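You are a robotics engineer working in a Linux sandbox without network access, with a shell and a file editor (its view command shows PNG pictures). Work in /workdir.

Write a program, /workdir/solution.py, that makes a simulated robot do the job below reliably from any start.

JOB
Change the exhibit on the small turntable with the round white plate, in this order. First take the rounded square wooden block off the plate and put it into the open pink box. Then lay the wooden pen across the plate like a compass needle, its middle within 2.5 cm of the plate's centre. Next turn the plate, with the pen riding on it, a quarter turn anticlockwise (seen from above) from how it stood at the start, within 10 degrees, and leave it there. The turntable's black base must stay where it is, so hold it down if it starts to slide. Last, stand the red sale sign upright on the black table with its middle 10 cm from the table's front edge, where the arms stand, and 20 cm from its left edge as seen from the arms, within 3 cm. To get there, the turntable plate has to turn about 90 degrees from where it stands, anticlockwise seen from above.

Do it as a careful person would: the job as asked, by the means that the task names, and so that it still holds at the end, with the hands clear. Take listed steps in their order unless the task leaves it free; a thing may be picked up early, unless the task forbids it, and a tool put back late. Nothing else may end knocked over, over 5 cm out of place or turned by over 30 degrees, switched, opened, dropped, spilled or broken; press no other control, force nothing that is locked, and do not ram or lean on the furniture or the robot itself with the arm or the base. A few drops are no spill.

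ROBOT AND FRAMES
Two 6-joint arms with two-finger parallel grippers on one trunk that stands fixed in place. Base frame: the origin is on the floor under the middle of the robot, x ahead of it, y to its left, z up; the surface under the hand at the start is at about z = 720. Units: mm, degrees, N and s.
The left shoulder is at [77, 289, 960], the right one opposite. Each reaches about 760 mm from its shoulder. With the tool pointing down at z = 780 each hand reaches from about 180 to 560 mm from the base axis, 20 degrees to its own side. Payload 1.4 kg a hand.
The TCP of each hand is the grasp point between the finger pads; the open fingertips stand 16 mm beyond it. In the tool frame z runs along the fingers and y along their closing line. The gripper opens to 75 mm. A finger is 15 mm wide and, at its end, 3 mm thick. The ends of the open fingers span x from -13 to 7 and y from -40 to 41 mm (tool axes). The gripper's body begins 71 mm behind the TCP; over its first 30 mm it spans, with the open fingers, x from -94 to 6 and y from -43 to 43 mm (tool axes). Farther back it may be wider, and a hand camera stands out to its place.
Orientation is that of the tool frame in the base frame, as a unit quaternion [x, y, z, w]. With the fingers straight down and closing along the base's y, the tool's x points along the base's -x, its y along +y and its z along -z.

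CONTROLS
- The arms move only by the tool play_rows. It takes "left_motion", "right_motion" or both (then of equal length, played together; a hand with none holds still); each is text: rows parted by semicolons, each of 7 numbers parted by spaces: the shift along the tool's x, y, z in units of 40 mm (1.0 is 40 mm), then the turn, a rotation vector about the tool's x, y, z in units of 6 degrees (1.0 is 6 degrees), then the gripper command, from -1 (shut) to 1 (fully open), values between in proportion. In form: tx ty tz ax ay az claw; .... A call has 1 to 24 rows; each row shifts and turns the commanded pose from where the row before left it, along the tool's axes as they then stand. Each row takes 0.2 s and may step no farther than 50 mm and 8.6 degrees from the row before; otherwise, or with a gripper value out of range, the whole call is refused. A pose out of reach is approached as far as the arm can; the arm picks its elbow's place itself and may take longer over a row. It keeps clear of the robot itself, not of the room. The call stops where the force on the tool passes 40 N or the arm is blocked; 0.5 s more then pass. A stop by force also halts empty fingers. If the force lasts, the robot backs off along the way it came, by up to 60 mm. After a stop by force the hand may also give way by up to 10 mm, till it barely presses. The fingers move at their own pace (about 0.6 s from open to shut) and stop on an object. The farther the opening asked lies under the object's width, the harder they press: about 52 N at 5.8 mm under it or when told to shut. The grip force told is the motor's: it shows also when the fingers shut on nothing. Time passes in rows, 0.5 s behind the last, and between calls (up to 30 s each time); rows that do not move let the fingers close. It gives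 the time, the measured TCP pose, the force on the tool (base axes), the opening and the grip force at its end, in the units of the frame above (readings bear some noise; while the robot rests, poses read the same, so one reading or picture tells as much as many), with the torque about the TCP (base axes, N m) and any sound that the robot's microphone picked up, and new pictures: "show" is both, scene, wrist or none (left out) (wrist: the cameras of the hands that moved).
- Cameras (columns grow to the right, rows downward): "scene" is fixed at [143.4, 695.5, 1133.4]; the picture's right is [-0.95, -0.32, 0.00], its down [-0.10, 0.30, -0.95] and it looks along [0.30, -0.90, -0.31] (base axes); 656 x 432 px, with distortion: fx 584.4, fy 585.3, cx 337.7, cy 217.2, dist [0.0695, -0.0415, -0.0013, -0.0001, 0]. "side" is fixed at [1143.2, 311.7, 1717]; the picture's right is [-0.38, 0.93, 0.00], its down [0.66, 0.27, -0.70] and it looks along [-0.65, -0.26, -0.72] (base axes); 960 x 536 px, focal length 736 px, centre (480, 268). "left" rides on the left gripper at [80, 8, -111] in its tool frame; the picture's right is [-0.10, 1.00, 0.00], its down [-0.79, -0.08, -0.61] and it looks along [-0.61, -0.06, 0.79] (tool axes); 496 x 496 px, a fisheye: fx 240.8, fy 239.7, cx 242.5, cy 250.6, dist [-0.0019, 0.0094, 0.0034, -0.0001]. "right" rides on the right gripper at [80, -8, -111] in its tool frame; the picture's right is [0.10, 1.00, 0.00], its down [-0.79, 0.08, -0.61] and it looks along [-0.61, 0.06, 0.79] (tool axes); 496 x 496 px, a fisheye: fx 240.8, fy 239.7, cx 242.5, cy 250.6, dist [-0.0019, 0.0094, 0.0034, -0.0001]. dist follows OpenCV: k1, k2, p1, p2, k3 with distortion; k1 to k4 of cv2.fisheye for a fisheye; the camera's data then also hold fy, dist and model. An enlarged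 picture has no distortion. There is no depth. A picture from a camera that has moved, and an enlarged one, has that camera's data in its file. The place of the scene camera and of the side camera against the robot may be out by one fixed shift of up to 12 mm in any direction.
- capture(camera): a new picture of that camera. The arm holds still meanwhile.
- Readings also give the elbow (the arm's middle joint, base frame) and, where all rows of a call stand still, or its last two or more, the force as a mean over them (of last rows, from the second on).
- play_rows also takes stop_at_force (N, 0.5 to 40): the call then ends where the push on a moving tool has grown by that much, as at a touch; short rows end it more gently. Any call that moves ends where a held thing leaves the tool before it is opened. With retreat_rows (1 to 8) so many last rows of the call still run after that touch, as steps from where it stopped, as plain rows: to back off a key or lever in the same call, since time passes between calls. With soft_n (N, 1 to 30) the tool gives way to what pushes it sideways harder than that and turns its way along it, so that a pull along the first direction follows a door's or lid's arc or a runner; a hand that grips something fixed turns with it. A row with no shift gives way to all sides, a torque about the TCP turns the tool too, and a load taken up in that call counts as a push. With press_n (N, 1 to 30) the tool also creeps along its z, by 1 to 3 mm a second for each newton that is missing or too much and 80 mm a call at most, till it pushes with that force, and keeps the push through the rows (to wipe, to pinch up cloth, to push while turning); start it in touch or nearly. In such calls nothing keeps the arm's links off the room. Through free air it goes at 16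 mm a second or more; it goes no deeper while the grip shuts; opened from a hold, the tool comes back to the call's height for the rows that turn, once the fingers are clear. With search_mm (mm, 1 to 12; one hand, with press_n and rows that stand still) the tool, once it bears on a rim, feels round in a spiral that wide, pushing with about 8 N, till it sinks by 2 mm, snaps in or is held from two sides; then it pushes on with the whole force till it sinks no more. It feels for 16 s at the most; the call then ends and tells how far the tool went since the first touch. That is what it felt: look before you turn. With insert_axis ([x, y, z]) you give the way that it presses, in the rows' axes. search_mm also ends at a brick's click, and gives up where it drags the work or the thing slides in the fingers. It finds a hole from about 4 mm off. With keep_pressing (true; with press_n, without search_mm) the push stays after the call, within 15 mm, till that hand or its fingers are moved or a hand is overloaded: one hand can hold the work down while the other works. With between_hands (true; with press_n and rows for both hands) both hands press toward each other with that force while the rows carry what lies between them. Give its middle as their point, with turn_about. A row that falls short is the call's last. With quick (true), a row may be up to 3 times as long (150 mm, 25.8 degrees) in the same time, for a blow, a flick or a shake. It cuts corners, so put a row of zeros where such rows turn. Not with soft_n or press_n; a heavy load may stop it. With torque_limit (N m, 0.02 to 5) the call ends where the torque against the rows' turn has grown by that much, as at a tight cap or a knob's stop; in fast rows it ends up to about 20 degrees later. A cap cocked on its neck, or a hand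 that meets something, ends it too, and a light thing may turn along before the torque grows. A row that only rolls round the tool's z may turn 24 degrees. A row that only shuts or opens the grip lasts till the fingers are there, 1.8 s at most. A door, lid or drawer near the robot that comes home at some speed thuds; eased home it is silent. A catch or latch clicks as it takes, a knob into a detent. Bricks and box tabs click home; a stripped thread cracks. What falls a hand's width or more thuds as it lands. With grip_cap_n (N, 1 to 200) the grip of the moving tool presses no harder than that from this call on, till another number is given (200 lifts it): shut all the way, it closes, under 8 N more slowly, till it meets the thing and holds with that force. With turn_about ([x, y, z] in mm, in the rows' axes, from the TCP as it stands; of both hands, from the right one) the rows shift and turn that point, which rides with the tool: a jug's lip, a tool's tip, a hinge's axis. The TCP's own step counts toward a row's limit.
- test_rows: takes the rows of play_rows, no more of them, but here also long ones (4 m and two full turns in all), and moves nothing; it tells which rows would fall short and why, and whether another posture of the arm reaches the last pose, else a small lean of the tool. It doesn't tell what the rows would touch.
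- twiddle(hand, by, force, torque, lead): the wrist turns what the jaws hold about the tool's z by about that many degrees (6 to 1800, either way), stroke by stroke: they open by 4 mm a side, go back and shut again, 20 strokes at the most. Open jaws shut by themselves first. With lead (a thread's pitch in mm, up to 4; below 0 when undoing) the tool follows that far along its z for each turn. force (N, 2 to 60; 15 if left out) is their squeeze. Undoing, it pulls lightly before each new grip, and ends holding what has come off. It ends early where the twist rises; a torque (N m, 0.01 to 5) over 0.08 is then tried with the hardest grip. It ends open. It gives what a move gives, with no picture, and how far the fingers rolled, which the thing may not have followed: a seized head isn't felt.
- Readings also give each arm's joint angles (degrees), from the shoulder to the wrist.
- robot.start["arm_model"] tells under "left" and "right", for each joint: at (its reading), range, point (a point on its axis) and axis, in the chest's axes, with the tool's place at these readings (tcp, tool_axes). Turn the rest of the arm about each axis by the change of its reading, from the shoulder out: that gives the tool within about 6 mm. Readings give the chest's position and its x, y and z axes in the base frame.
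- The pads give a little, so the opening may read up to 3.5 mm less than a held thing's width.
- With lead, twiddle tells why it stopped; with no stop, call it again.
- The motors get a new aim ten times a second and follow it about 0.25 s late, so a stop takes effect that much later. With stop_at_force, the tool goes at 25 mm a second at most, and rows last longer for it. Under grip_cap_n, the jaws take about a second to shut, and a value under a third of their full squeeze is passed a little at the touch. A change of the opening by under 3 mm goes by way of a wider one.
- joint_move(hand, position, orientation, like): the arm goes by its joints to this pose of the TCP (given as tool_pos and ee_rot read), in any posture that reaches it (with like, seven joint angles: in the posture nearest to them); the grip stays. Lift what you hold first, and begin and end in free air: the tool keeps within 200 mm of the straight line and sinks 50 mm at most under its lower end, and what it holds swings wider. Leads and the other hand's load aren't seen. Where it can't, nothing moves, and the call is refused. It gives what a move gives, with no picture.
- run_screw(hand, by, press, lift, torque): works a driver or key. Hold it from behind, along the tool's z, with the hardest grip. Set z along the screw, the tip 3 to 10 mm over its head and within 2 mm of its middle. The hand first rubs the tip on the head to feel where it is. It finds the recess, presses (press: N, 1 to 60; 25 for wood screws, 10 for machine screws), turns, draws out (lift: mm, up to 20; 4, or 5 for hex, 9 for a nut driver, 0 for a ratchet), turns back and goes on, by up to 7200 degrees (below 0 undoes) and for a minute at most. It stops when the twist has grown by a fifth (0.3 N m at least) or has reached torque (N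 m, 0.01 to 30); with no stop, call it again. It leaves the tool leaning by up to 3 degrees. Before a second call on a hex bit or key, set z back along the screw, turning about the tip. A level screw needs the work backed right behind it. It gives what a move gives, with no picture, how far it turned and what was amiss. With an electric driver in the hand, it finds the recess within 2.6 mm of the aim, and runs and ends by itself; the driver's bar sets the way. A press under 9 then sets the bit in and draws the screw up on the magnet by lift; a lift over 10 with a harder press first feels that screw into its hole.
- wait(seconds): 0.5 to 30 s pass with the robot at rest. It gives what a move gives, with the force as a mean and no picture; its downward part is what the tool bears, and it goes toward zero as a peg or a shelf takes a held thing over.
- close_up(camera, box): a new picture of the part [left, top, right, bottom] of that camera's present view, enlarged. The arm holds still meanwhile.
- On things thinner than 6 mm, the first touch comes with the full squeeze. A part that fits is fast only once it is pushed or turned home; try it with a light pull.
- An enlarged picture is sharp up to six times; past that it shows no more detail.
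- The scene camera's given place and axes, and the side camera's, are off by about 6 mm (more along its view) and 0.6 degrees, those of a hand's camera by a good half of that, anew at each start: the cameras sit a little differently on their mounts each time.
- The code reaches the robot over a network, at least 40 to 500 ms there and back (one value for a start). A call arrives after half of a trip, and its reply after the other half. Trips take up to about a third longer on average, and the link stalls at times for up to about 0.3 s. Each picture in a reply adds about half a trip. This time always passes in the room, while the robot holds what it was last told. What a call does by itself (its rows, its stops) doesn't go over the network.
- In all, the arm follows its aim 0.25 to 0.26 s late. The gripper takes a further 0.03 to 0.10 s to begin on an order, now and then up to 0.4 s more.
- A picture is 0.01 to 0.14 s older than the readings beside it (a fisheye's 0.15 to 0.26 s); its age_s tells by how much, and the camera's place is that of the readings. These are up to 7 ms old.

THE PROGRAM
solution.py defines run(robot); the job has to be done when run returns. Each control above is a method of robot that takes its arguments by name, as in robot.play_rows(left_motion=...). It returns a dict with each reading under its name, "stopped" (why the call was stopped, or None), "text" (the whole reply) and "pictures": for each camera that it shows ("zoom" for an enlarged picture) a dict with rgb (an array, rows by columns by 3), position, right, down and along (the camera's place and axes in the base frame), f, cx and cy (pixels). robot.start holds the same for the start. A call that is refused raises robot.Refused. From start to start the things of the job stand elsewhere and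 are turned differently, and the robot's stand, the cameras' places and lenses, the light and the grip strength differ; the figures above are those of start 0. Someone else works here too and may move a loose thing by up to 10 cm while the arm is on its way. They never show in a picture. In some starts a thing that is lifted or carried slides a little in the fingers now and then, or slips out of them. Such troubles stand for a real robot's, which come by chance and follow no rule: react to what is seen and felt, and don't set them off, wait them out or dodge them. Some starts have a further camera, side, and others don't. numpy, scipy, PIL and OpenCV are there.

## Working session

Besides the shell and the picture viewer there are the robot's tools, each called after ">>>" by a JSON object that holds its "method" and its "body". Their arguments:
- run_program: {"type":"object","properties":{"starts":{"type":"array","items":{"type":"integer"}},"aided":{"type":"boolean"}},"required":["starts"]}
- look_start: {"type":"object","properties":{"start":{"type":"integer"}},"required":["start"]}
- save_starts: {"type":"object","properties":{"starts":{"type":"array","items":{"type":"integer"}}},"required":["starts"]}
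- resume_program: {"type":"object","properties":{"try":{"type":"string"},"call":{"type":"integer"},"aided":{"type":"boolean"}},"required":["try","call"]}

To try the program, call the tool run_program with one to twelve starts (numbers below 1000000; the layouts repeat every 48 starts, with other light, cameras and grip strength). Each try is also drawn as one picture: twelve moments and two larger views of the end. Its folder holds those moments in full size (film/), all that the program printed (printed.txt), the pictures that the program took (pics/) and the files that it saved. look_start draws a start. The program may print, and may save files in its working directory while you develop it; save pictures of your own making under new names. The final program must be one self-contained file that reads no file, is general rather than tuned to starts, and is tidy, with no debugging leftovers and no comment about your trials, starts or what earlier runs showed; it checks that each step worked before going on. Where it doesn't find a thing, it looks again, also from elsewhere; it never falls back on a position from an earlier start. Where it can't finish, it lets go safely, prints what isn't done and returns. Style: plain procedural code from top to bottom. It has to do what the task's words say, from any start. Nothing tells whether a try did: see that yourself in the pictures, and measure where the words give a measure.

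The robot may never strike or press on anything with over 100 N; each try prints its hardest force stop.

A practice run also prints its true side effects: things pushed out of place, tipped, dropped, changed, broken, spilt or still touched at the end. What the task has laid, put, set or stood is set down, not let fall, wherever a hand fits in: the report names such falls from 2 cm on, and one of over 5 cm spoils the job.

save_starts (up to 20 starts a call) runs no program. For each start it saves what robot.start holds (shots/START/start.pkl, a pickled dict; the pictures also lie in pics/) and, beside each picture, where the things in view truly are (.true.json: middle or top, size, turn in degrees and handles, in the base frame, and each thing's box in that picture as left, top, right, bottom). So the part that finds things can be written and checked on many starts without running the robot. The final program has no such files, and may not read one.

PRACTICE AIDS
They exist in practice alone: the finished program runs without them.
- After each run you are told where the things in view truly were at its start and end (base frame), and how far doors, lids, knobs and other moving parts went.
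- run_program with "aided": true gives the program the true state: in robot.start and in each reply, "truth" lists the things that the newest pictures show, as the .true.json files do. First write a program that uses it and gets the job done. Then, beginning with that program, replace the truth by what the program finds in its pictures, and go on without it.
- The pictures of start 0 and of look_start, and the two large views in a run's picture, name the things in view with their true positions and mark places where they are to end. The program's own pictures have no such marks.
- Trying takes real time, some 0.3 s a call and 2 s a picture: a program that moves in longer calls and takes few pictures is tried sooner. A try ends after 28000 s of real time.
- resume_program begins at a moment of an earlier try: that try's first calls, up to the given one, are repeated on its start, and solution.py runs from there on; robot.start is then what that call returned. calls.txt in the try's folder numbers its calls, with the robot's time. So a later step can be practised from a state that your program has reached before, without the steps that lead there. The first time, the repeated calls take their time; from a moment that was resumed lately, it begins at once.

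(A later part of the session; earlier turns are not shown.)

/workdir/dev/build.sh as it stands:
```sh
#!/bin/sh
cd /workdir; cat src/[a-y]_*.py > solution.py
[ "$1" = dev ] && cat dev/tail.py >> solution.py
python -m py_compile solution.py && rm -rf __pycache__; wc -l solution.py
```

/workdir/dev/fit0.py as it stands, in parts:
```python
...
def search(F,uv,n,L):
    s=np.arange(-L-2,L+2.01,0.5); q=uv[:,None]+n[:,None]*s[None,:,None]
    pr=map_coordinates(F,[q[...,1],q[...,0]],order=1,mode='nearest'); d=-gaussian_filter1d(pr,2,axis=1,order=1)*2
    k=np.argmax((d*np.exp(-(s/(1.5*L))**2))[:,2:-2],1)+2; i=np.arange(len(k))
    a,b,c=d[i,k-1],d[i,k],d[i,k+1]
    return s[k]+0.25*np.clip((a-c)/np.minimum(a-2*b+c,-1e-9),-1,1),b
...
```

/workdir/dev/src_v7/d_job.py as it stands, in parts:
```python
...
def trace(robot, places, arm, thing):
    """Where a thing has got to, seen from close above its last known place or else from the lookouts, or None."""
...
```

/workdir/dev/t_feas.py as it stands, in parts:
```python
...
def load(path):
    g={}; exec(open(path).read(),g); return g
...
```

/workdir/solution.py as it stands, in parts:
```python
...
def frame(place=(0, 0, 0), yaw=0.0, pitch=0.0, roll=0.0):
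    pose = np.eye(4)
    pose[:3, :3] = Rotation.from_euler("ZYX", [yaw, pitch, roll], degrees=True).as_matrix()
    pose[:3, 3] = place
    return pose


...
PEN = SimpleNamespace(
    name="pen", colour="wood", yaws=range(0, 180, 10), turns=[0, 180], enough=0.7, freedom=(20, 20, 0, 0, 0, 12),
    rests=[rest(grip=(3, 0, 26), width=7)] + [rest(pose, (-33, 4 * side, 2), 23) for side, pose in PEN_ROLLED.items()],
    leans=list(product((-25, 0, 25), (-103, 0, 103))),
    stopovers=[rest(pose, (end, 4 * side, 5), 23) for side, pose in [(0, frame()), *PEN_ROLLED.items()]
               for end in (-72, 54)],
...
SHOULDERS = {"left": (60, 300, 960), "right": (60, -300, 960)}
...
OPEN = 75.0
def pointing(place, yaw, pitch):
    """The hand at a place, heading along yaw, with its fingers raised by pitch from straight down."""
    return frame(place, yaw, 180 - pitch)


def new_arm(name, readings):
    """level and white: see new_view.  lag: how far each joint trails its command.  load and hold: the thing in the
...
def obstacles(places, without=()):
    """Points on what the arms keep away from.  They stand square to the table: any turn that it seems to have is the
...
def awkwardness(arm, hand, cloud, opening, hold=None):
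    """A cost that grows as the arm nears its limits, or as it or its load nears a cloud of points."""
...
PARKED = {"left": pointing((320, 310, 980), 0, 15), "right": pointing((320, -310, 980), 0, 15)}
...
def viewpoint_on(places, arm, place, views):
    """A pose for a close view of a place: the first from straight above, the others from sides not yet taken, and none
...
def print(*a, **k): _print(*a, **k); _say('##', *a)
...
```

```bash
cd /workdir && grep -n "stand_the_sign" runs/035_start1023/trace.txt | head -1; sed -n '/stand_the_sign/,$p' runs/035_start1023/trace.txt | cut -c1-200 | head -120; head -30 runs/035_start1023/trace.txt | cut -c1-200
```

```text
175:109 LOOK stand_the_sign>transfer>find>locate
109 LOOK stand_the_sign>transfer>find>locate
    plate q0.94 at [435.7 -65.4 762. ] yaw -0 tilt 0  TRUE [430.0, -50.0, 758.0] yaw None tilt None 90.4
    sign q0.99 at [711.  -75.9 720. ] yaw 90 tilt 0  TRUE [704.0, -64.0, 805.0] yaw -90.0 tilt 0 
    level [-8.9  2.6  2.3]
111-112 l stand_the_sign>transfer>pick_up>advance>move 7 [578 -26 897] y-37 p60 err [ 0.5  0.5 -1.4] 0.3 gap 74.5 F [ 0 -1  0]
113 LOOK stand_the_sign>transfer>pick_up
    plate q0.57 NOT FOUND  TRUE [430.0, -50.0, 758.0] yaw None tilt None 90.4
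    sign q0.96 at [710.8 -75.6 720. ] yaw 90 tilt 0  TRUE [704.0, -64.0, 805.0] yaw -90.0 tilt 0 
    level [-15.5   3.    4.5]
114-114 l stand_the_sign>transfer>pick_up>advance>move 5 [659  -7 899] y-40 p80 err [ 0.3 -0.1  1.7] 0.4 gap 74.5 F [-8  2  1]
115 LOOK stand_the_sign>transfer>pick_up
    plate q0.00 NOT FOUND  TRUE [430.0, -50.0, 758.0] yaw None tilt None 90.4
    sign q0.96 at [705.3 -74.2 720. ] yaw 91 tilt 0  TRUE [704.0, -64.0, 805.0] yaw -90.0 tilt 0 
    level [-25.8   2.8   3.1]
116-117 l stand_the_sign>transfer>pick_up>move 2 [665 -22 880] y-34 p75 err [-0.2 -0.2 -0.7] 0.6 gap 74.5 F [-4  2  2]
118-118 l stand_the_sign>transfer>pick_up>move 1 [709 -52 856] y-34 p75 err [-0.9 -0.3  2. ] 0.3 gap 74.5 F [-9  5  1]
119-119 l stand_the_sign>transfer>pick_up>move 1 [697 -69 856] y-34 p75 err [ 0.   0.8 -6.4] 0.7 gap 5.7 F [-3  2  0]
121-122 l stand_the_sign>transfer>pick_up>move 1 [698 -68 872] y-34 p75 err [-1.6  1.1 -6.9] 1.4 gap 5.7 F [-2  0 -4]
123 LOOK stand_the_sign>transfer>carry
    held q0.28/0.72 [719.9 -82.8 738.9] yaw 145 tilt 1 change [-0.5 -1.7  4.5 -0.  -0.  -0.7] TRUE ([725.0, -76.0, 818.0], -36.0, 2)
    plate q0.00 NOT FOUND  TRUE [430.0, -50.0, 758.0] yaw None tilt None 90.4
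    level [-25.8   2.8   3.1]
124-125 l stand_the_sign>transfer>carry>advance>move 7 [600  24 866] y-48 p74 err [-0.4 -0.3  2.2] 0.6 gap 5.7 F [ 3 -2 -7]
126 LOOK stand_the_sign>transfer>carry
    held q0.81/0.77 [623.3  -1.  742.1] yaw 131 tilt 1 change [-3.7 -0.3  0.   0.   0.   0.4] TRUE ([624.0, 6.0, 826.0], -49.0, 1)
    plate q0.66 NOT FOUND  TRUE [430.0, -50.0, 758.0] yaw None tilt None 90.4
    level [-25.8   2.8   3.1]
127-128 l stand_the_sign>transfer>carry>advance>move 7 [493 111 868] y-64 p74 err [-1.8  0.2 -0.5] 0.3 gap 5.7 F [ 3 -1 -4]
129 LOOK stand_the_sign>transfer>carry
    held q0.74/0.69 [508.5  77.1 741.5] yaw 116 tilt 0 change [-4.1 -0.2  0.   0.   0.   0.4] TRUE ([508.0, 87.0, 833.0], -65.0, 2)
    plate q0.81 at [433.1 -58.5 762. ] yaw -0 tilt 0  TRUE [430.0, -50.0, 758.0] yaw None tilt None 90.4
    level [-17.3   1.2   2.4]
130-131 l stand_the_sign>transfer>carry>advance>move 7 [382 184 871] y-77 p75 err [1.6 0.5 1.4] 0.4 gap 5.7 F [ 4  1 -4]
132 LOOK stand_the_sign>transfer>carry
    held q0.16/0.55 [395.4 144.8 747.1] yaw 104 tilt 1 change [-0. -0.  0. -0.  0. -0.] TRUE ([395.0, 154.0, 838.0], -77.0, 2)
    plate q0.71 NOT FOUND  TRUE [430.0, -50.0, 758.0] yaw None tilt None 90.4
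    level [-17.3   1.2   2.4]
133-133 l stand_the_sign>transfer>carry>advance>move 4 [311 191 868] y-85 p75 err [0.7 0.4 0.9] 1.8 gap 5.7 F [-1 -2 -1]
134 LOOK stand_the_sign>transfer>carry
    held q0.29/0.56 [318.7 152.3 742.9] yaw 94 tilt 1 change [ 0.  0. -0. -0. -0. -0.] TRUE ([324.0, 160.0, 840.0], -85.0, 3)
    plate q0.54 NOT FOUND  TRUE [430.0, -50.0, 758.0] yaw None tilt None 90.4
    level [-17.3   1.2   2.4]
135-136 l stand_the_sign>transfer>set_down>move 1 [311 191 860] y-85 p75 err [1.9 0.6 2. ] 0.4 gap 5.7 F [-2 -3 -2]
137-137 l stand_the_sign>transfer>set_down>lower>move 1 [311 191 856] y-85 p75 err [-1.3 -0.5 -0.8] 0.5 gap 5.7 F [0 0 0]
138-138 l stand_the_sign>transfer>set_down>lower>move 1 [311 191 851] y-85 p75 err [-0.1 -0.2 -0.4] 0.1 gap 5.7 F [ 1  2 -1]
139-139 l stand_the_sign>transfer>set_down>lower>move 1 [311 191 845] y-85 p75 err [-2.8 -0.5 -1.8] 0.3 gap 5.7 F [-2 -3 -1]
140-140 l stand_the_sign>transfer>set_down>lower>move 1 [311 191 838] y-85 p75 err [4.4 0.  2.5] 0.6 gap 5.7 F [-2 -1  0]
141-141 l stand_the_sign>transfer>set_down>lower>move 1 [311 191 836] y-85 p75 err [-1.4  0.5 -0.9] 0.2 gap 5.7 F [ 1 -1 -1]
142-142 l stand_the_sign>transfer>set_down>lower>move 1 [311 191 830] y-85 p75 err [ 0.7 -0.9  4.4] 0.9 gap 5.7 F [1 2 3]
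143-143 l stand_the_sign>transfer>set_down>lower>move 1 [311 191 829] y-85 p75 err [ 0.5 -1.1  4.5] 1.0 gap 5.7 F [-1 -1  7]
146-146 l stand_the_sign>transfer>set_down>move 1 [312 190 840] y-84 p75 err [3.8 0.8 4.6] 1.0 gap 74.9 F [ 2  1 -1]
147-147 l stand_the_sign>transfer>set_down>move 1 [315 200 917] y-84 p75 err [-2.1 -1.4  0.3] 0.8 gap 74.9 F [ 0 -1 -2]
148-148 l stand_the_sign>travel>move 1 [346 182 985] y0 p3 err [ 0.5  0.6 -1.7] 0.4 gap 74.9 F [-2  2 -3]
150 LOOK stand_the_sign>locate
    plate q0.83 at [438.5 -52.6 762. ] yaw -0 tilt 0  TRUE [430.0, -50.0, 758.0] yaw None tilt None 90.4
    table q0.99 at [223.5 352.2 720. ] yaw 0 tilt 0
    sign q0.93 at [331.3 151.  720. ] yaw 97 tilt 0  TRUE [324.0, 156.0, 805.0] yaw -84.0 tilt 0 
    level [-0.5  0.1  2.9]
151-151 l check_the_exhibit>turn_the_plate>inspect_exhibit>read_plate>travel>move 1 [445 -51 894] y-42 p25 err [-1.1  0.5  1. ] 0.5 gap 0.0 F [-5  5 -1]
152 LOOK check_the_exhibit>turn_the_plate>inspect_exhibit>read_plate
    plate q0.92 at [433.8 -68.1 762. ] yaw -0 tilt 0  TRUE [430.0, -50.0, 758.0] yaw None tilt None 90.4
    pen q0.95 at [430.7 -70.8 762. ] yaw 47 tilt 0  TRUE [426.0, -52.0, 783.0] yaw 46.0 tilt 0 
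    level [-7.6  2.9  2.5]
    print 89.5
155-155 l clear_hands>let_go>move 1 [440 -50 967] y-43 p24 err [ 0.8  0.4 -0.5] 0.4 gap 74.9 F [-8  7 -4]
156-156 l clear_hands>park>travel>move 1 [320 310 980] y0 p15 err [-1.2 -0.2 -1.2] 0.3 gap 74.9 F [ 2 -1  0]
## done
1-1 r survey>travel>move 2 [ 340 -260  950] y0 p8 err [ 1.4 -0.3  0.6] 0.2 gap 74.9 F [-4 -2 -2]
2 LOOK survey
    plate q0.88 at [440.6 -61.2 762. ] yaw 0 tilt 0  TRUE [430.0, -50.0, 758.0] yaw None tilt None 0.0
    box q0.98 at [ 351.2 -301.7  720. ] yaw 43 tilt 0  TRUE [348.0, -297.0, 746.0] yaw -134.0 tilt 0 
    level [ 6.  -0.7 -4.2]
3-3 r survey>park>travel>move 1 [ 320 -310  980] y0 p15 err [-0.2  0.5  0.1] 0.4 gap 74.9 F [2 1 2]
4-4 l survey>travel>move 1 [335 220 980] y0 p3 err [-1.4  1.  -1. ] 0.5 gap 74.9 F [ 3 -2  1]
5 LOOK survey
    plate q0.98 at [438.8 -46.3 762. ] yaw -0 tilt 0  TRUE [430.0, -50.0, 758.0] yaw None tilt None 0.0
    table q0.97 at [220.1 363.1 720. ] yaw 1 tilt 0
    pen q0.98 at [481.7 124.5 720. ] yaw 0 tilt 0  TRUE [471.0, 125.0, 741.0] yaw 0.0 tilt 0 
    sign q0.00 NOT FOUND  TRUE [704.0, -64.0, 805.0] yaw -90.0 tilt 0 
    level [-0.1 -0.1  2.2]
6-6 l survey>travel>move 1 [380 150 990] y0 p50 err [ 0.2 -0.7  2.5] 0.6 gap 74.9 F [3 0 1]
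7 LOOK survey
    plate q0.98 at [445.9 -51.2 762. ] yaw -0 tilt 0  TRUE [430.0, -50.0, 758.0] yaw None tilt None 0.0
    sign q0.98 at [717.5 -64.4 720. ] yaw 89 tilt 0  TRUE [704.0, -64.0, 805.0] yaw -90.0 tilt 0 
    level [-5.3  3.7  3.2]
8-9 l survey>read_plate>travel>move 1 [445 -51 894] y-42 p25 err [0.3 0.1 0.8] 0.4 gap 74.9 F [-6  6 -1]
10 LOOK survey>read_plate
    plate q0.96 at [433.8 -67.6 762. ] yaw 0 tilt 0  TRUE [430.0, -50.0, 758.0] yaw None tilt None 0.0
    block q0.87 at [435.6 -80.9 762. ] yaw 89 tilt 0  TRUE [430.0, -60.0, 782.0] yaw -90.0 tilt 0 
    level [-7.3  2.7  2.4]
12-12 l box_the_block>find>take_over>park>travel>move 1 [320 310 980] y0 p15 err [ 0.4 -0.7 -1.4] 0.6 gap 74.9 F [ 0 -2 -3]
13 LOOK box_the_block>find>locate
    plate q0.83 at [443.4 -61.9 762. ] yaw 0 tilt 0  TRUE [430.0, -50.0, 758.0] yaw None tilt None 0.0
    box q0.98 at [ 353.6 -300.6  720. ] yaw 43 tilt 0  TRUE [348.0, -297.0, 746.0] yaw -134.0 tilt 0 
    level [ 6.5 -1.6 -4.1]
14 LOOK box_the_block>transfer>find>locate
    plate q0.83 at [443.5 -62.  762. ] yaw 0 tilt 0  TRUE [430.0, -50.0, 758.0] yaw None tilt None 0.0
```

```bash
cd /workdir && cat runs/035_start1029/trace.txt | cut -c1-200 | sed -n '/lay_the_pen/,$p' | head -120
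```

```text
34-34 r lay_the_pen>transfer>find>take_over>park>travel>move 1 [ 320 -310  980] y0 p15 err [-0.6  3.  -2.2] 0.2 gap 36.2 F [ 0  0 -2]
35 LOOK lay_the_pen>transfer>find>locate
    plate q0.99 at [470.1   2.4 762. ] yaw 0 tilt 0  TRUE [480.0, 0.0, 758.0] yaw None tilt None 1.1
    pen q0.86 at [519. 240. 720.] yaw -1 tilt 0  TRUE [516.0, 245.0, 741.0] yaw 0.0 tilt 0 
    level [-1.1  2.5  2.8]
36-37 l lay_the_pen>transfer>pick_up>advance>move 13 [511 240 836] y-1 p20 err [ 0.3 -1.4 -0.5] 0.3 gap 75.1 F [-3  1 -1]
38 LOOK lay_the_pen>transfer>pick_up
    plate q0.97 at [472.1   4.5 762. ] yaw 0 tilt 0  TRUE [480.0, 0.0, 758.0] yaw None tilt None 1.1
    pen q0.34 NOT FOUND  TRUE [527.0, 337.0, 728.0] yaw 5.0 tilt 103 
    level [-0.1  3.1  2.8]
39 LOOK lay_the_pen>transfer>pick_up>locate
    plate q0.97 at [472.4   3.7 762. ] yaw 0 tilt 0  TRUE [480.0, 0.0, 758.0] yaw None tilt None 1.1
    pen q0.66 NOT FOUND  TRUE [527.0, 337.0, 728.0] yaw 5.0 tilt 103 
    level [1.  3.2 3. ]
40-40 l lay_the_pen>transfer>pick_up>locate>travel>move 1 [335 220 980] y0 p3 err [-1.3  1.4 -1.4] 0.3 gap 75.1 F [ 0  0 -1]
41 LOOK lay_the_pen>transfer>pick_up>locate
    plate q0.95 at [470.4  -4.5 762. ] yaw 0 tilt 0  TRUE [480.0, 0.0, 758.0] yaw None tilt None 1.1
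    pen q0.69 NOT FOUND  TRUE [527.0, 337.0, 728.0] yaw 5.0 tilt 103 
    level [0.7 3.7 2.2]
42-42 l lay_the_pen>transfer>pick_up>locate>travel>move 1 [380 150 990] y0 p50 err [0.4 0.2 2.2] 0.5 gap 75.1 F [ 2 -2  1]
43 LOOK lay_the_pen>transfer>pick_up>locate
    plate q0.99 at [475.2  -8.6 762. ] yaw 0 tilt 0  TRUE [480.0, 0.0, 758.0] yaw None tilt None 1.1
    pen q0.93 at [541.  349.4 732.9] yaw 3 tilt 103  TRUE [527.0, 337.0, 728.0] yaw 5.0 tilt 103 
    level [-3.9  3.4  1.4]
## setback: the arm has no clear way to the pen
44-44 l clear_hands>park>travel>move 1 [320 310 980] y0 p15 err [ 2.1 -0.2 -2.1] 0.3 gap 75.1 F [0 0 0]
46-46 l set_to_rights>study>trace>travel>move 2 [531 404 824] y100 p10 err [-89.6   6.5  40.9] 16.2 gap 71.6 F [-5 -3  0]
## setback: the left arm was stopped: stopped in row 19 (left hand): the force on the tool passed its limit at 40 N (the readings are from after the stop); the commanded pose is now the measured one
48-48 l clear_hands>let_go>move 1 [443 412 945] y91 p18 err [ -2.8   1.3 -77.8] 1.4 gap 74.5 F [-14  -6  -9]
49-49 l clear_hands>park>travel>move 2 [320 310 980] y0 p15 err [ 8.7 -9.  18.8] 3.3 gap 75.1 F [-1  1 -2]
51-51 l set_to_rights>study>trace>travel>move 2 [531 404 824] y100 p10 err [-90.5   8.7  43. ] 16.7 gap 70.7 F [5 3 2]
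## setback: the left arm was stopped: stopped in row 19 (left hand): the force on the tool passed its limit at 46 N (the readings are from after the stop); the commanded pose is now the measured one
53-53 l clear_hands>let_go>move 1 [443 414 946] y90 p17 err [ -2.8   0.2 -78. ] 0.9 gap 74.0 F [-9 -4 -6]
54-54 l clear_hands>park>travel>move 2 [320 310 980] y0 p15 err [ 8.1 -9.2 17. ] 3.1 gap 74.5 F [ 0  0 -2]
56-56 l set_to_rights>study>trace>travel>move 2 [531 404 824] y100 p10 err [-92.   16.2  44.8] 17.4 gap 74.5 F [ 5  4 -1]
## setback: the left arm was stopped: stopped in row 19 (left hand): the force on the tool passed its limit at 54 N (the readings are from after the stop); the commanded pose is now the measured one
58-58 l clear_hands>let_go>move 1 [443 415 947] y90 p17 err [ -2.6   0.1 -77.3] 0.7 gap 74.2 F [-14  -7  -8]
59-59 l clear_hands>park>travel>move 2 [320 310 980] y0 p15 err [ 7.5 -6.5 18.1] 3.3 gap 74.8 F [ 0  0 -3]
61-61 l set_to_rights>study>trace>travel>move 2 [531 404 824] y100 p10 err [-89.   19.   52.6] 18.4 gap 73.4 F [-6 -3 -5]
## setback: the left arm was stopped: stopped in row 19 (left hand): the force on the tool passed its limit at 57 N (the readings are from after the stop); the commanded pose is now the measured one
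63-63 l clear_hands>let_go>move 1 [444 417 955] y89 p16 err [ -2.1   1.2 -75.7] 1.5 gap 74.2 F [-17  -8  -9]
64-64 l clear_hands>park>travel>move 2 [320 310 980] y0 p15 err [ 6.7 -8.7 18. ] 3.0 gap 75.1 F [4 2 2]
66-66 l set_to_rights>study>trace>travel>move 2 [531 404 824] y100 p10 err [-88.6  13.7  51.1] 15.5 gap 71.8 F [-1  0  0]
## setback: the left arm was stopped: stopped in row 19 (left hand): the force on the tool passed its limit at 40 N (the readings are from after the stop); the commanded pose is now the measured one
68-68 l clear_hands>let_go>move 1 [444 419 954] y89 p16 err [ -2.6   0.1 -77.4] 0.4 gap 74.2 F [ 4  3 -6]
69-69 l clear_hands>park>travel>move 2 [320 310 980] y0 p15 err [ 5.4 -9.4 19. ] 2.6 gap 74.8 F [3 1 2]
## not done: lay the pen, turn the plate, stand the sign, check the exhibit
```

```bash
cd /workdir && head -24 runs/035_start1029/trace.txt | cut -c1-200; ls dev; sed -n 1,60p dev/t_near.py
```

```text
1-1 r survey>travel>move 1 [ 340 -260  950] y0 p8 err [ 1.8  0.1 -0.6] 0.2 gap 75.1 F [3 0 2]
2 LOOK survey
    plate q0.97 at [483.3 -11.5 762. ] yaw -0 tilt 0  TRUE [480.0, 0.0, 758.0] yaw None tilt None 0.0
    box q0.98 at [ 431.8 -317.2  720. ] yaw 82 tilt 0  TRUE [432.0, -315.0, 746.0] yaw 83.0 tilt 0 
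    level [ 3.6  1.1 -0.6]
3-3 r survey>park>travel>move 1 [ 320 -310  980] y0 p15 err [ 0.4  0.3 -0.6] 0.1 gap 75.1 F [5 1 1]
4-4 l survey>travel>move 2 [335 220 980] y0 p3 err [-1.3 -0.4 -0.7] 0.2 gap 75.1 F [-3  0 -1]
5 LOOK survey
    plate q0.94 at [472.   -2.2 762. ] yaw -0 tilt 0  TRUE [480.0, 0.0, 758.0] yaw None tilt None 0.0
    table q0.98 at [262.6 406.7 720. ] yaw -1 tilt 0
    pen q0.94 at [512.  232.9 720. ] yaw -0 tilt 0  TRUE [516.0, 245.0, 741.0] yaw 0.0 tilt 0 
    sign q0.00 NOT FOUND  TRUE [753.0, 179.0, 805.0] yaw -90.0 tilt 0 
    level [-6.2  2.9  1.7]
6-6 l survey>travel>move 1 [380 150 990] y0 p50 err [-0.4  1.5  0.8] 0.5 gap 75.1 F [ 3 -1  1]
7 LOOK survey
    plate q0.99 at [473.   -9.5 762. ] yaw -0 tilt 0  TRUE [480.0, 0.0, 758.0] yaw None tilt None 0.0
    sign q0.99 at [754. 157. 720.] yaw 85 tilt 0  TRUE [753.0, 179.0, 805.0] yaw -90.0 tilt 0 
    level [-5.4  3.2  1.3]
8-8 l survey>read_plate>travel>move 1 [472  -9 894] y-37 p25 err [ 0.7 -0.3  1.3] 0.6 gap 75.1 F [-6  4 -1]
9 LOOK survey>read_plate
    plate q0.97 at [476.7 -12.3 762. ] yaw -0 tilt 0  TRUE [480.0, 0.0, 758.0] yaw None tilt None 0.0
    block q0.61 NOT FOUND  TRUE [480.0, -10.0, 782.0] yaw -90.0 tilt 0 
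    level [-4.1  3.9  1. ]
11-11 l box_the_block>find>take_over>park>travel>move 1 [320 310 980] y0 p15 err [ 0.6 -3.7  1.8] 0.3 gap 75.1 F [ 0 -1 -2]
all.py
build.sh
build_drop.sh
chk.pkl
dims.py
ed.py
exp2.py
exp3.py
exp4.py
exp5.py
final_v1.py
final_v2.py
fit0.py
fp.pkl
fr.py
geo.pkl
geo.py
herr.py
kin.py
lib0.py
lib1.py
m_left.png
m_right.png
m_scene.png
m_side.png
mont.py
moves.py
o.png
o2.png
ov.py
pc.py
reach.py
red.pkl
red2.pkl
res.py
rl.py
score.py
src.py
src_v1
src_v2
src_v3
src_v4
src_v5
src_v6
src_v7
summ.py
t1.py
t157.py
t157b.py
t_anchor.py
t_case.py
t_chk.py
t_clear.py
t_depth.py
t_feas.py
t_fp.py
t_gap.py
t_geo.py
t_let.py
t_near.py
t_plan.py
t_red.py
t_rel.py
t_see.py
t_slide.py
t_sv.py
t_tab.py
t_tabc.py
t_tum.py
t_x.py
tail.py
tail_drop.py
tail_study.py
tile.py
tr.sh
exec(open('solution.py').read())
import pickle,time
start, log = pickle.load(open('runs/030_start182/log.pkl','rb'))
arms={n:new_arm(n,start) for n in SHOULDERS}
for lie in 0,1,2:
  for d in 100,110,120,130,140:
    row=[]
    for bearing,skew in (90,0),(120,0),(60,0),(100,20),(100,-20):
        places={'plate':frame((430,-50,762)),'table':frame((210,370,720)),'sign':frame((650,100,720),90)}
        places['pen']=frame(np.r_[430,-50,720]+d*toward(bearing),bearing-90+skew)@PEN.rests[lie].pose
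        a=best_arm(places,arms,PEN); p=None if a else plan_righting(places,arms['left'],PEN)
        row.append(a or (p and 'R%.0f'%p.cost))
    print(lie,d,row,flush=True)
```

View /workdir/start0/pics/000_side.png

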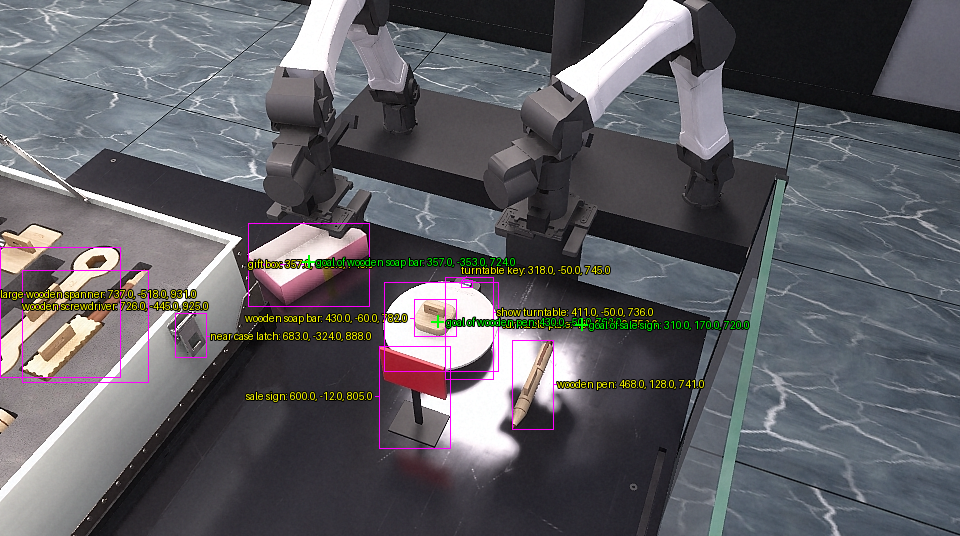

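```bash
cd /workdir && dev/build.sh >/dev/null && cat > dev/t_pane.py <<'E'
exec(open('solution.py').read())
import pickle,time
np.set_printoptions(precision=1, suppress=True, linewidth=200)
start, log = pickle.load(open('runs/035_start1029/log.pkl','rb'))
arms={n:new_arm(n,start) for n in SHOULDERS}
arm=arms['left']; arm.tool=PARKED['left']
places={'plate':frame((475.2,-8.6,762)),'table':frame((265.8,400.3,720),-1),'sign':frame((754,157,720),85)}
places['pen']=frame((541,349.4,720),3)@PEN.rests[1].pose
h=viewpoint_on(places,arm,np.array([541,349.4,742]),[])
print(h)
cl=obstacles(places)
print(awkwardness(arm,h,cl,OPEN))
h=pointing((541,349.4,742),100,-10)@frame((-40,0,-90)); print(h, awkwardness(arm,h,cl,OPEN))
print(cl[cl[:,1]>380][:400:20])
E
python dev/t_pane.py; sed -n 24,50p runs/035_start1029/trace.txt | cut -c1-200
```

```text
[[  0.2  -1.    0.  531.4]
 [ -1.   -0.2  -0.2 403.6]
 [  0.2   0.   -1.  823.7]
 [  0.    0.    0.    1. ]]
32.7760809476094
[[  0.2  -1.    0.  531.4]
 [ -1.   -0.2  -0.2 403.6]
 [  0.2   0.   -1.  823.7]
 [  0.    0.    0.    1. ]] 32.7760809476094
[[ 130.   390.   820. ]
 [ 508.7  388.6  820. ]
 [ 538.7  388.6  910. ]
 [ 568.7  388.6 1000. ]
 [ 598.7  388.6 1090. ]
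 [ 628.7  388.6 1180. ]
 [ 688.7  388.6  760. ]
 [ 718.7  388.6  850. ]
 [ 748.7  388.6  940. ]
 [ 778.7  388.6 1030. ]
 [ 808.7  388.6 1120. ]
 [ 838.7  388.6 1210. ]]
11-11 l box_the_block>find>take_over>park>travel>move 1 [320 310 980] y0 p15 err [ 0.6 -3.7  1.8] 0.3 gap 75.1 F [ 0 -1 -2]
12 LOOK box_the_block>find>locate
    plate q0.90 at [486.1 -13.3 762. ] yaw -0 tilt 0  TRUE [480.0, 0.0, 758.0] yaw None tilt None 0.0
    box q0.99 at [ 432.7 -319.1  720. ] yaw 82 tilt 0  TRUE [432.0, -315.0, 746.0] yaw 83.0 tilt 0 
    level [ 5.2  1.1 -0.7]
13 LOOK box_the_block>transfer>find>locate
    plate q0.92 at [486.9 -11.8 762. ] yaw -0 tilt 0  TRUE [480.0, 0.0, 758.0] yaw None tilt None 0.0
    block q0.82 at [493.8 -13.8 762. ] yaw 93 tilt 0  TRUE [480.0, -10.0, 782.0] yaw -90.0 tilt 0 
    level [ 7.2  1.1 -0.8]
14-15 r box_the_block>transfer>pick_up>advance>move 18 [495 -38 870] y93 p40 err [ 0.3 -0.2  0.2] 0.2 gap 75.1 F [-6 -2  0]
16 LOOK box_the_block>transfer>pick_up
    plate q0.97 at [475.3   2.5 762. ] yaw -0 tilt 0  TRUE [480.0, 0.0, 758.0] yaw None tilt None 0.0
    block q0.82 at [473.8   0.4 762. ] yaw 87 tilt 0  TRUE [480.0, -10.0, 782.0] yaw -90.0 tilt 0 
    level [ 7.3  0.4 -0.8]
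17-18 r box_the_block>transfer>pick_up>move 1 [473  -6 826] y87 p35 err [-0.8  0.1  0. ] 0.5 gap 38.1 F [-9 -5  0]
19-19 r box_the_block>transfer>pick_up>move 1 [473  -6 801] y87 p35 err [2.1 0.8 3.6] 0.5 gap 38.1 F [-1 -1  2]
21-22 r box_the_block>transfer>pick_up>move 1 [477  -5 840] y86 p36 err [0.4 1.4 0.3] 0.2 gap 6.2 F [ 0  0 -3]
23 LOOK box_the_block>transfer>carry
    held q0.70/0.95 [473.1   0.8 800.8] yaw 86 tilt 3 change [-1.1  1.2  3.5 -0.   3.   0.1] TRUE ([478.0, -10.0, 816.0], -92.0, 0)
    plate q0.88 at [475.4   4.6 762. ] yaw 0 tilt 0  TRUE [480.0, 0.0, 758.0] yaw None tilt None 1.1
    level [ 2.7  0.1 -0.5]
24-24 r box_the_block>transfer>carry>advance>move 17 [ 427 -323  839] y-2 p39 err [-1.3  1.2  0.8] 0.4 gap 6.2 F [ 4  1 -2]
25 LOOK box_the_block>transfer>carry
    held q0.75/0.76 [ 430.9 -319.4  799.7] yaw -1 tilt 0 change [-0.2 -1.6 -0.  -0.   0.   0.5] TRUE ([423.0, -321.0, 822.0], -179.0, 2)
    plate q0.99 at [492.6  -8.9 762. ] yaw 0 tilt 0  TRUE [480.0, 0.0, 758.0] yaw None tilt None 1.1
    box q0.97 at [ 437.6 -313.7  720. ] yaw 81 tilt 0  TRUE [432.0, -315.0, 746.0] yaw 83.0 tilt 0 
    level [ 5.2  0.5 -0.7]
```

```bash
cd /workdir && ls runs | sed 's/_start.*//' | uniq -c | tr '\n' ' '; cat > dev/t_tb.py <<'E'
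import glob,re,numpy as np
np.set_printoptions(precision=1, suppress=True, linewidth=200)
rows=[];fin=[]
def vec(s): return np.array([float(x) for x in s.replace(',',' ').split()])
for f in sorted(glob.glob('runs/*/trace.txt')):
    txt=open(f).read()
    for blk in re.split(r'\n(?=\d+ LOOK)',txt):
        head=blk.split('\n')[0]
        p=re.search(r'plate q(\S+) at \[(.*?)\].*TRUE \[(.*?)\]',blk); t=re.search(r'table q(\S+) at \[(.*?)\] yaw (\S+)',blk)
        s=re.search(r'sign q(\S+) at \[(.*?)\].*TRUE \[(.*?)\]',blk); l=re.search(r'level \[(.*?)\]',blk)
        if p and t:
            P,T,Pt=vec(p[2]),vec(t[2]),vec(p[3]); Tt=Pt+[-220,420,0]
            d=(T-P)[:2]; e=np.hypot(*d)-np.hypot(220,420)
            if 'survey' in head: rows.append(np.r_[(T-Tt)[:2],(P-Pt)[:2],e,float(t[3]),vec(l[1])])
            if s and 'stand_the' in head:
                S,St=vec(s[2]),vec(s[3]); a=np.radians(float(t[3])); R=np.array([[np.cos(a),-np.sin(a)],[np.sin(a),np.cos(a)]])
                fin.append(np.r_[R.T@(S-T)[:2]-(St-Tt)[:2],(St-Tt)[:2]-[100,-200],e,vec(l[1])]); print(f[5:-10],fin[-1])
rows=np.array(rows);fin=np.array(fin)
print(len(rows),rows.mean(0),rows.std(0)); print(len(fin),fin.mean(0),fin.std(0))
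E
python dev/t_tb.py
```

```text
      1 004       1 005       1 006       2 007       3 008       1 009       1 010       3 011       6 012      10 013      12 014      12 015      12 016      12 017      12 018      12 019      12 020      12 021      12 022       8 023      12 024      12 025      12 026       1 027      12 028      12 029      12 030       1 031       1 032       1 033      12 034       6 035 012_start26 [ -3.6  -3.5  10.  -26.   -2.2   4.3   0.6   0.7]
012_start26 [-1.6 -4.2  2.   2.  -0.1  4.2  0.5  0.7]
012_start3 [-4.1 -1.6 10.  13.  -3.9 -3.6 -0.1  2. ]
012_start31 [-7.8  2.8 17.  -1.  -7.4 -5.3  0.2  6.5]
012_start33 [ -3.1 -11.2   8.   -5.    4.    5.3   0.2  -0.4]
012_start33 [  2.2  -5.  -11.    6.   -0.3   2.6   0.1  -0.8]
012_start44 [-0.8 -6.2  3.   2.   1.2  1.   0.9 -2.7]
012_start9 [-1.   0.2 -5.  -1.  -3.8  2.8  1.2 -1.8]
013_start1 [-1.9  3.5 12.  12.  -8.2 -1.5  2.8 -0.1]
013_start1 [ -2.5 -10.3   6.    1.   -0.9   4.1   3.4   2.4]
013_start10 [ -2.8   2.5  14.  -26.   -8.4 -15.3   1.5   6.9]
013_start10 [ -3.2   0.2   4.    1.   -5.8 -11.6   2.1   7.3]
013_start11 [  1.9  -6.6  11.  -17.    0.7   2.9   3.6  -0.3]
013_start11 [  2.  -14.1   5.   16.    5.5   6.4   4.1  -0.6]
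013_start12 [-6.6  0.8  9.  19.  -6.3 -1.4  0.3  1.5]
013_start12 [-6.5 -3.7  7.   7.  -2.7  2.2  0.8  1.3]
013_start2 [ -2.3  -6.    8.  -11.    1.7   1.4   0.8   5. ]
013_start2 [-1.8 -2.5 -1.   1.  -1.1 -0.9  0.6  4.7]
013_start4 [-1.8  1.8 -1.   1.  -4.9 -8.6 -0.6  1.7]
013_start5 [ -4.4  -4.3 -61.  -11.    0.2   5.4  -0.8   2.9]
013_start5 [-3.6 -4.4  2.  10.   0.5  3.  -0.3  2. ]
013_start6 [-6.5 -3.1 12.  -5.  -2.7  3.3  0.1  3.1]
013_start7 [-4.3 -3.7  3.   5.  -1.3  2.1 -0.2  3.5]
013_start8 [-1.8 -7.9 10.  -8.   1.8 -2.2 -0.4 -0.4]
013_start8 [-3.1 -6.3  3.  -4.   1.1 -1.2 -0.5  1.3]
014_start13 [ 1.  -3.3 12.   2.  -1.2  0.8 -1.9 -1.4]
014_start14 [ -4.2   1.1   4.  -15.   -6.9   4.8   0.4   3.2]
014_start14 [ 0.  -0.2 10.   1.  -3.6  5.2  0.6  3.5]
014_start15 [ -8.5  11.3  14.   -6.  -19.4  -6.4  -0.6   3.4]
014_start16 [  2.1  -8.5 -13.   -2.    5.3  -4.3   1.3   1.7]
014_start16 [  1.2  -4.7 -11.    5.    1.1  -5.2   0.9   1.8]
014_start17 [ 1.9 -9.9  4.  11.   4.6  1.9 -1.9  0.2]
014_start18 [ 1.2 -7.7 -9.  -3.   2.4  1.1  0.  -3.8]
014_start19 [ 0.8  0.1  5.   4.  -3.8  3.3  0.7  0.8]
014_start21 [ 0.6 -0.1 -2.  -6.  -3.4 -3.8  3.   3. ]
014_start22 [-1.9  6.3 14.   8.  -9.8  0.6  2.  -1. ]
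014_start22 [ 0.7 -6.8  8.  -2.   2.4  4.2  2.7 -1.3]
014_start23 [-0.5  2.1 -1.   7.  -6.7 -1.1  4.2  1.8]
014_start24 [  2.1  -8.9  -4.  -11.    3.7  -3.4   2.6  -0.8]
014_start24 [  1.8  -3.8 -10.   10.    0.3  -5.    2.2  -0.7]
015_start20 [-0.9  0.9  0.  17.  -6.7  1.4  1.5  1.2]
015_start20 [-0.4 -1.8  4.  10.  -3.9  2.1  1.7  1.2]
015_start25 [ 1.4 -2.3 -3.   1.  -0.8 -3.   1.9 -0.9]
015_start27 [ 1.3 -7.4  5.  11.   3.2 -6.9 -1.3 -3. ]
015_start28 [ 1.4 -1.6  5.   1.  -2.3 -1.8  2.3  2.8]
015_start29 [ 3.  -2.6  0.   2.  -1.1 -0.4 -0.1 -1.7]
015_start30 [ -1.1  -3.   -3.  -18.   -1.7  -0.7   0.3  -2.5]
015_start30 [  0.1  -4.3  -2.  -13.   -0.   -0.2   0.5  -2.6]
015_start30 [ 4.3 -2.6 -2.  -9.  -0.4 -0.6  0.4 -2.7]
015_start32 [-1.1 -0.2  6.  -3.  -4.4  3.3  1.2  0.9]
015_start34 [ 0.8 -0.6 -4.  11.  -5.2  4.6  1.6 -2.7]
015_start35 [ -4.3   4.1  18.  -17.   -8.4  -7.1   2.7   2.3]
015_start35 [-1.  -1.2  9.  -9.  -3.1 -3.7  3.   2.2]
015_start36 [ 2.5 -1.5 -2.  -5.  -2.4 -5.5  1.   2.4]
015_start37 [ 0.7  0.3  2.   0.  -5.  -3.   3.   2.7]
015_start38 [ 2.4 -3.8  2.  -2.  -1.2  4.6  0.3 -2.3]
016_start0 [ 0.9 -1.2 12.  -3.  -4.2  3.3  0.9  1.2]
016_start31 [ -1.3   4.4   8.  -13.   -7.5  -2.6   1.2   3.7]
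016_start39 [ 0.6 -0.6  0.   3.  -2.9 -1.9  2.2  1.6]
016_start40 [ 1.3 -0.  -1.   3.  -3.9 -0.9  2.4  1.5]
016_start41 [ -3.2   0.7  10.  -10.   -6.6   2.3   0.5  -0.4]
016_start42 [-0.6 -1.9 -1.  -2.  -1.8  1.1  1.   1.4]
016_start43 [-0.2 -1.2  7.   3.  -2.6  1.   0.4  2.6]
016_start44 [ 1.2 -6.   5.   3.   0.6 -0.4  0.8 -3.6]
016_start45 [ 1.7 -4.4 -3.   9.  -0.8 -3.8  2.8 -0.6]
016_start47 [-1.2 -2.8 -2.   2.  -2.2 -4.   2.5  1.1]
017_start26 [-0.2 -0.7  8.   0.  -3.6  3.4  0.7 -0.8]
017_start33 [ 0.7 -3.3  5.  -1.  -2.   1.4 -0.4 -0.5]
017_start46 [-1.7 -2.  15.   0.  -2.6  2.4 -0.7 -0.9]
017_start46 [-0.7 -0.7 11.  -4.  -3.2  2.3 -0.7 -0.9]
017_start60 [-0.9 -2.   0.  20.  -3.1  3.   1.1 -1.7]
017_start60 [ 0.6 -3.2 -4.   4.  -1.5  3.   1.3 -1.7]
017_start61 [-0.4 -6.7 12.  -3.   0.7 -1.5 -2.3 -2. ]
017_start61 [ 1.1 -2.9  1.   1.  -1.9 -1.6 -2.1 -1.6]
017_start62 [-1.2 -0.3  6.   7.  -3.7  1.4  0.7  3.5]
017_start63 [ -2.5   3.   13.  -10.   -7.9   0.5   0.4   2.8]
017_start64 [-1.3 -2.8  1.  16.  -3.1  4.7  0.9  1.3]
017_start66 [ 0.5 -2.8 -2.   3.  -2.7  0.7 -0.1 -3.9]
017_start67 [  0.5   0.6   1.  -20.   -5.    2.8   0.7   0.4]
017_start67 [ 0.4 -0.   7.   0.  -4.   3.   0.6  0.5]
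017_start68 [ 1.   2.2  1.  16.  -5.8  7.5  1.6  1. ]
017_start68 [ 1.6 -0.9  3.  12.  -3.   8.1  1.7  1. ]
018_start61 [-1.2 -6.  12.   7.  -0.1 -1.4 -2.3 -2.1]
018_start65 [ 4.5 -6.9 -2.  -2.   4.  -2.6 -2.1 -0.4]
018_start66 [-0.9 -2.9  2.   6.  -3.1  0.4 -0.1 -3.9]
018_start69 [  1.9  -3.4  -4.  -21.   -1.2  -3.3   3.    2.1]
018_start69 [ 1.2  0.2 -9.   1.  -4.  -3.5  2.9  2.1]
018_start70 [-2.   0.6 10.  -8.  -6.3 -1.6  2.3 -1.4]
018_start71 [-0.8  2.1  2.  -2.  -5.5  2.8  3.7  1.4]
018_start72 [ 0.1 -3.3  3.  -1.  -1.9  2.8  1.8 -0.8]
018_start72 [ 0.1 -1.7 -3.  -1.  -2.7  1.9  1.9 -1. ]
018_start73 [ 0.5 -0.1  0.   5.  -4.1 -1.5  1.8 -0.9]
018_start74 [-0.9  0.3 10.  -7.  -5.6  2.4  0.4 -0.8]
018_start75 [ 2.1 -2.3 -1.   0.  -3.   3.9 -1.  -2.7]
018_start76 [ 0.8 -0.5  2.   0.  -2.9  1.2  1.9  2.4]
018_start77 [ 0.3 -3.3 -5.   1.  -2.7 -2.5 -0.4 -2.4]
019_start78 [ 1.7 -9.   9.  16.   3.  -0.6  0.3 -2.9]
019_start79 [ -1.9   8.1  12.  -16.  -10.4   1.5   0.9   3.7]
019_start80 [-0.5  0.7  9.   4.  -4.7  1.1  1.   1. ]
019_start81 [ 0.4 -1.9  7.  12.  -2.6  4.9 -0.2 -0.5]
019_start82 [  3.9  -4.9 -11.  -17.   -0.3  -9.8   2.6  -2.7]
019_start82 [ -1.6  -3.7 -14.   -5.   -2.9 -11.1   2.4  -2.8]
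019_start82 [ -1.1  -3.7 -11.   -8.   -2.7 -11.1   2.5  -2.8]
019_start82 [ -1.5  -3.3 -13.   -7.   -2.6 -11.4   2.4  -2.8]
019_start82 [ -0.5  -4.2 -10.   -6.   -3.2 -11.9   2.5  -2.7]
019_start83 [ -2.4  -1.3  11.  -14.   -3.8   2.2   2.8   1.7]
019_start83 [-1.1 -0.3  5.  -2.  -4.2  1.7  2.8  1.8]
019_start84 [-1.7  0.7  1.  13.  -6.   3.2  1.2  1.8]
019_start84 [-0.5 -1.3 -3.  10.  -4.1  4.1  1.3  1.7]
019_start85 [-1.7  2.  10.   8.  -5.6 -0.4  2.4  3. ]
019_start86 [-0.6 -4.1  6.  -4.  -1.4  3.1  0.7 -2.3]
019_start87 [ -4.9   4.9   8.   -6.  -10.    3.6   1.7   1.4]
019_start88 [-1.   3.  -1.  -2.  -7.9 -0.7  2.1  1.4]
019_start89 [  2.1  -3.    8.  -11.   -1.7   0.4   0.9   0.1]
019_start89 [-1.7 -2.   4.  -3.  -3.5 -0.2  0.8  0.2]
020_start100 [-3.1  1.8 15.  -8.  -6.8  4.6 -0.   0.9]
020_start100 [-2.1 -1.2  4.   2.  -4.3  6.   0.1  0.9]
020_start82 [ 3.3 -6.2  1.   9.   0.7 -9.9  2.6 -2.6]
020_start90 [-2.2  3.4 17.  -2.  -8.3 -2.7  0.8  0.6]
020_start90 [-0.8 -0.5  5.   1.  -5.2 -1.6  1.2  0.8]
020_start91 [ 1.6 -5.1  2.   2.   0.3 -7.8  1.1  2.5]
020_start92 [ 4.1 -8.8 -8.  25.   4.2  3.4  1.7 -3.7]
020_start92 [-1.2 -5.1 -2.  13.  -1.4 -0.2  1.1 -3.3]
020_start93 [ 2.7 -4.7 -7.  20.   0.8 -5.   2.7 -0.4]
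020_start93 [ 2.4 -2.1 -4.   8.  -2.2 -6.8  2.6 -0.4]
020_start94 [-0.1 -2.2  0.   2.  -2.6 -0.7 -1.  -1.1]
020_start95 [ 1.1 -1.   3.   5.  -2.7 -4.1  2.1  1.2]
020_start96 [ 1.9 -3.1  1.  -5.  -1.5  0.   0.7  1.5]
020_start97 [-0.7  1.3 10.  15.  -4.9  1.6  2.5 -0.4]
020_start97 [ 0.8 -0.3  2.  -1.  -2.3  2.2  2.6 -0.6]
020_start98 [ 0.2 -3.   7.   9.  -2.7 -1.1  0.6  2.9]
020_start99 [ 1.8 -9.6  0.  -6.   5.2 -4.1  0.3 -1.2]
020_start99 [-0.3 -3.4  0.  11.  -1.2 -6.3 -0.2 -1.1]
021_start101 [ -1.2  -0.9  -6.  -12.   -3.7   3.9   0.1  -0. ]
021_start101 [-0.3 -0.4  0.  -7.  -3.7  3.8  0.3  0.1]
021_start102 [-1.1 -0.9  1.   1.  -3.7  3.2  0.3  0.7]
021_start103 [-1.1 -0.8  1.   2.  -4.  -7.2  0.3  1.2]
021_start104 [ 0.6 -6.2 -7.  -5.   0.6  0.5 -0.1 -1.2]
021_start105 [ 0.8 -2.1 -9.   7.  -2.4  6.9  1.5 -0.8]
021_start106 [  2.    3.6   4.  -13.   -7.2   0.    2.9   5.6]
021_start107 [-2.5 -1.4  4.   7.  -4.9 -1.6  2.9 -1.2]
021_start108 [ 1.1 -0.5  3.   8.  -3.4 -0.8  1.5 -1.5]
021_start109 [-0.1 -6.9 -3.   5.   1.1 -6.5 -1.9 -1.3]
021_start110 [ -0.8  -1.    2.  -10.   -4.2  -0.8   0.3   3.2]
021_start111 [ -0.4  -1.3  12.  -16.   -3.3  -3.    0.4   3. ]
021_start111 [-0.1 -1.3  5.   1.  -3.2 -3.   0.4  3. ]
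021_start112 [ 1.8 -0.4  8.   0.  -3.9  0.   0.5  1.5]
022_start113 [ 2.4 -3.6 16.   7.   0.1  0.1 -2.4  0.3]
022_start113 [-1.  -2.4  2.   7.  -2.5 -0.4 -2.4  0.2]
022_start114 [ 0.1 -2.3  3.   5.  -2.6  4.5 -0.1 -4.5]
022_start115 [-2.3 -2.5  4.   7.  -5.1  0.   0.9  0.6]
022_start117 [  0.9  -1.5  -1.  -14.   -5.4  -2.3   3.    1.9]
022_start117 [ 0.1  0.7  4.   4.  -5.9 -3.6  2.7  2. ]
022_start118 [-3.2  3.   1.   1.  -8.1 -2.2  1.9 -1.4]
022_start119 [-1.8  1.2  1.   1.  -6.3 -1.4  3.7  1.4]
022_start120 [ -0.4  -3.8   3.  -16.   -1.2   3.    2.2  -1.3]
022_start120 [-0.3 -2.4 -6.   9.  -1.7  3.8  2.3 -1.4]
022_start121 [-0.1 -1.  -3.   0.  -2.6  0.2  2.1 -1.1]
022_start122 [-0.4 -1.4  0.  -8.  -3.3 -0.8  0.5 -0.3]
022_start123 [ 0.4 -4.8  5.   1.  -0.3  1.2 -1.  -2.6]
022_start124 [ 1.4 -0.4  7.  12.  -3.   3.4  2.   2.5]
024_start116 [-0.6  1.3  1.  -3.  -5.7  2.4  1.5  1. ]
024_start122 [ -0.8  -1.6  -4.  -11.   -3.5  -0.4   0.5  -0.4]
024_start131 [ -1.7   0.5 -13.  -13.   -5.8  -5.5   2.4   2. ]
024_start131 [ 0.2 -0.7  5.   4.  -3.6 -5.2  2.6  2.1]
024_start133 [-2.1  4.9  2.   1.  -8.2  2.4  2.   3.1]
024_start134 [ 0.2 -1.6  1.   1.  -3.4 -0.7  0.2 -2.1]
024_start135 [ 1.  -2.2  4.   9.  -1.8 -4.8  2.6  1.9]
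024_start136 [-0.1  1.  13.  14.  -5.5 -2.8  2.4  1.7]
024_start136 [ 0.8 -0.4  3.   2.  -3.7 -2.2  2.8  1.6]
024_start137 [  1.1  -3.   -2.  -14.   -2.6  -2.1   1.1   0.2]
024_start137 [ 1.5 -1.2  1.   7.  -2.9 -3.3  0.7  0.3]
024_start138 [ 0.4  1.1 14.  10.  -6.2 -1.4  1.   1.2]
024_start138 [-1.4 -2.1  3.   4.  -4.7 -0.7  1.4  1.2]
024_start139 [-1.9  1.9  9.  -3.  -5.9 -1.9  0.7  2.9]
024_start140 [  1.   -0.8  -7.  -11.   -3.    2.5   0.2  -3.3]
024_start140 [-0.4 -3.2 -1.  -1.  -1.1  3.3  0.6 -3. ]
024_start141 [-3.9  0.3  1.  -9.  -7.8  3.7  2.5  0.1]
035_start1023 [ -6.2  12.8  14.  -14.  -15.8  -0.5   0.1   2.9]
035_start1024 [ -0.5  -1.4  11.  -11.   -3.8  -0.1   0.3   1.7]
035_start1024 [-0.9 -1.3  4.   3.  -5.1  0.5  0.3  1.6]
035_start1025 [ 2.9 -5.2 17.  17.   1.7  0.1 -1.5 -0.1]
035_start1025 [ 1.5 -0.5 -2.   7.  -2.6 -0.7 -1.6 -0.2]
035_start1026 [-0.3 -4.3  6.   1.  -4.2 -0.9  0.3 -3.7]
035_start1031 [-2.3  2.4 -2.   1.  -7.1 -1.3  3.9  1.1]
205 [-1.5 -4.8 -0.   5.4 -7.6  0.6 -2.6  0.7  0.4] [ 9.1 24.6 10.8  5.5 19.   2.3  2.3  1.3  1.9]
185 [-0.4 -1.8  2.5  0.1 -3.  -0.4  1.   0.4] [2.2 3.6 8.2 9.3 3.4 4.  1.4 2.2]
```

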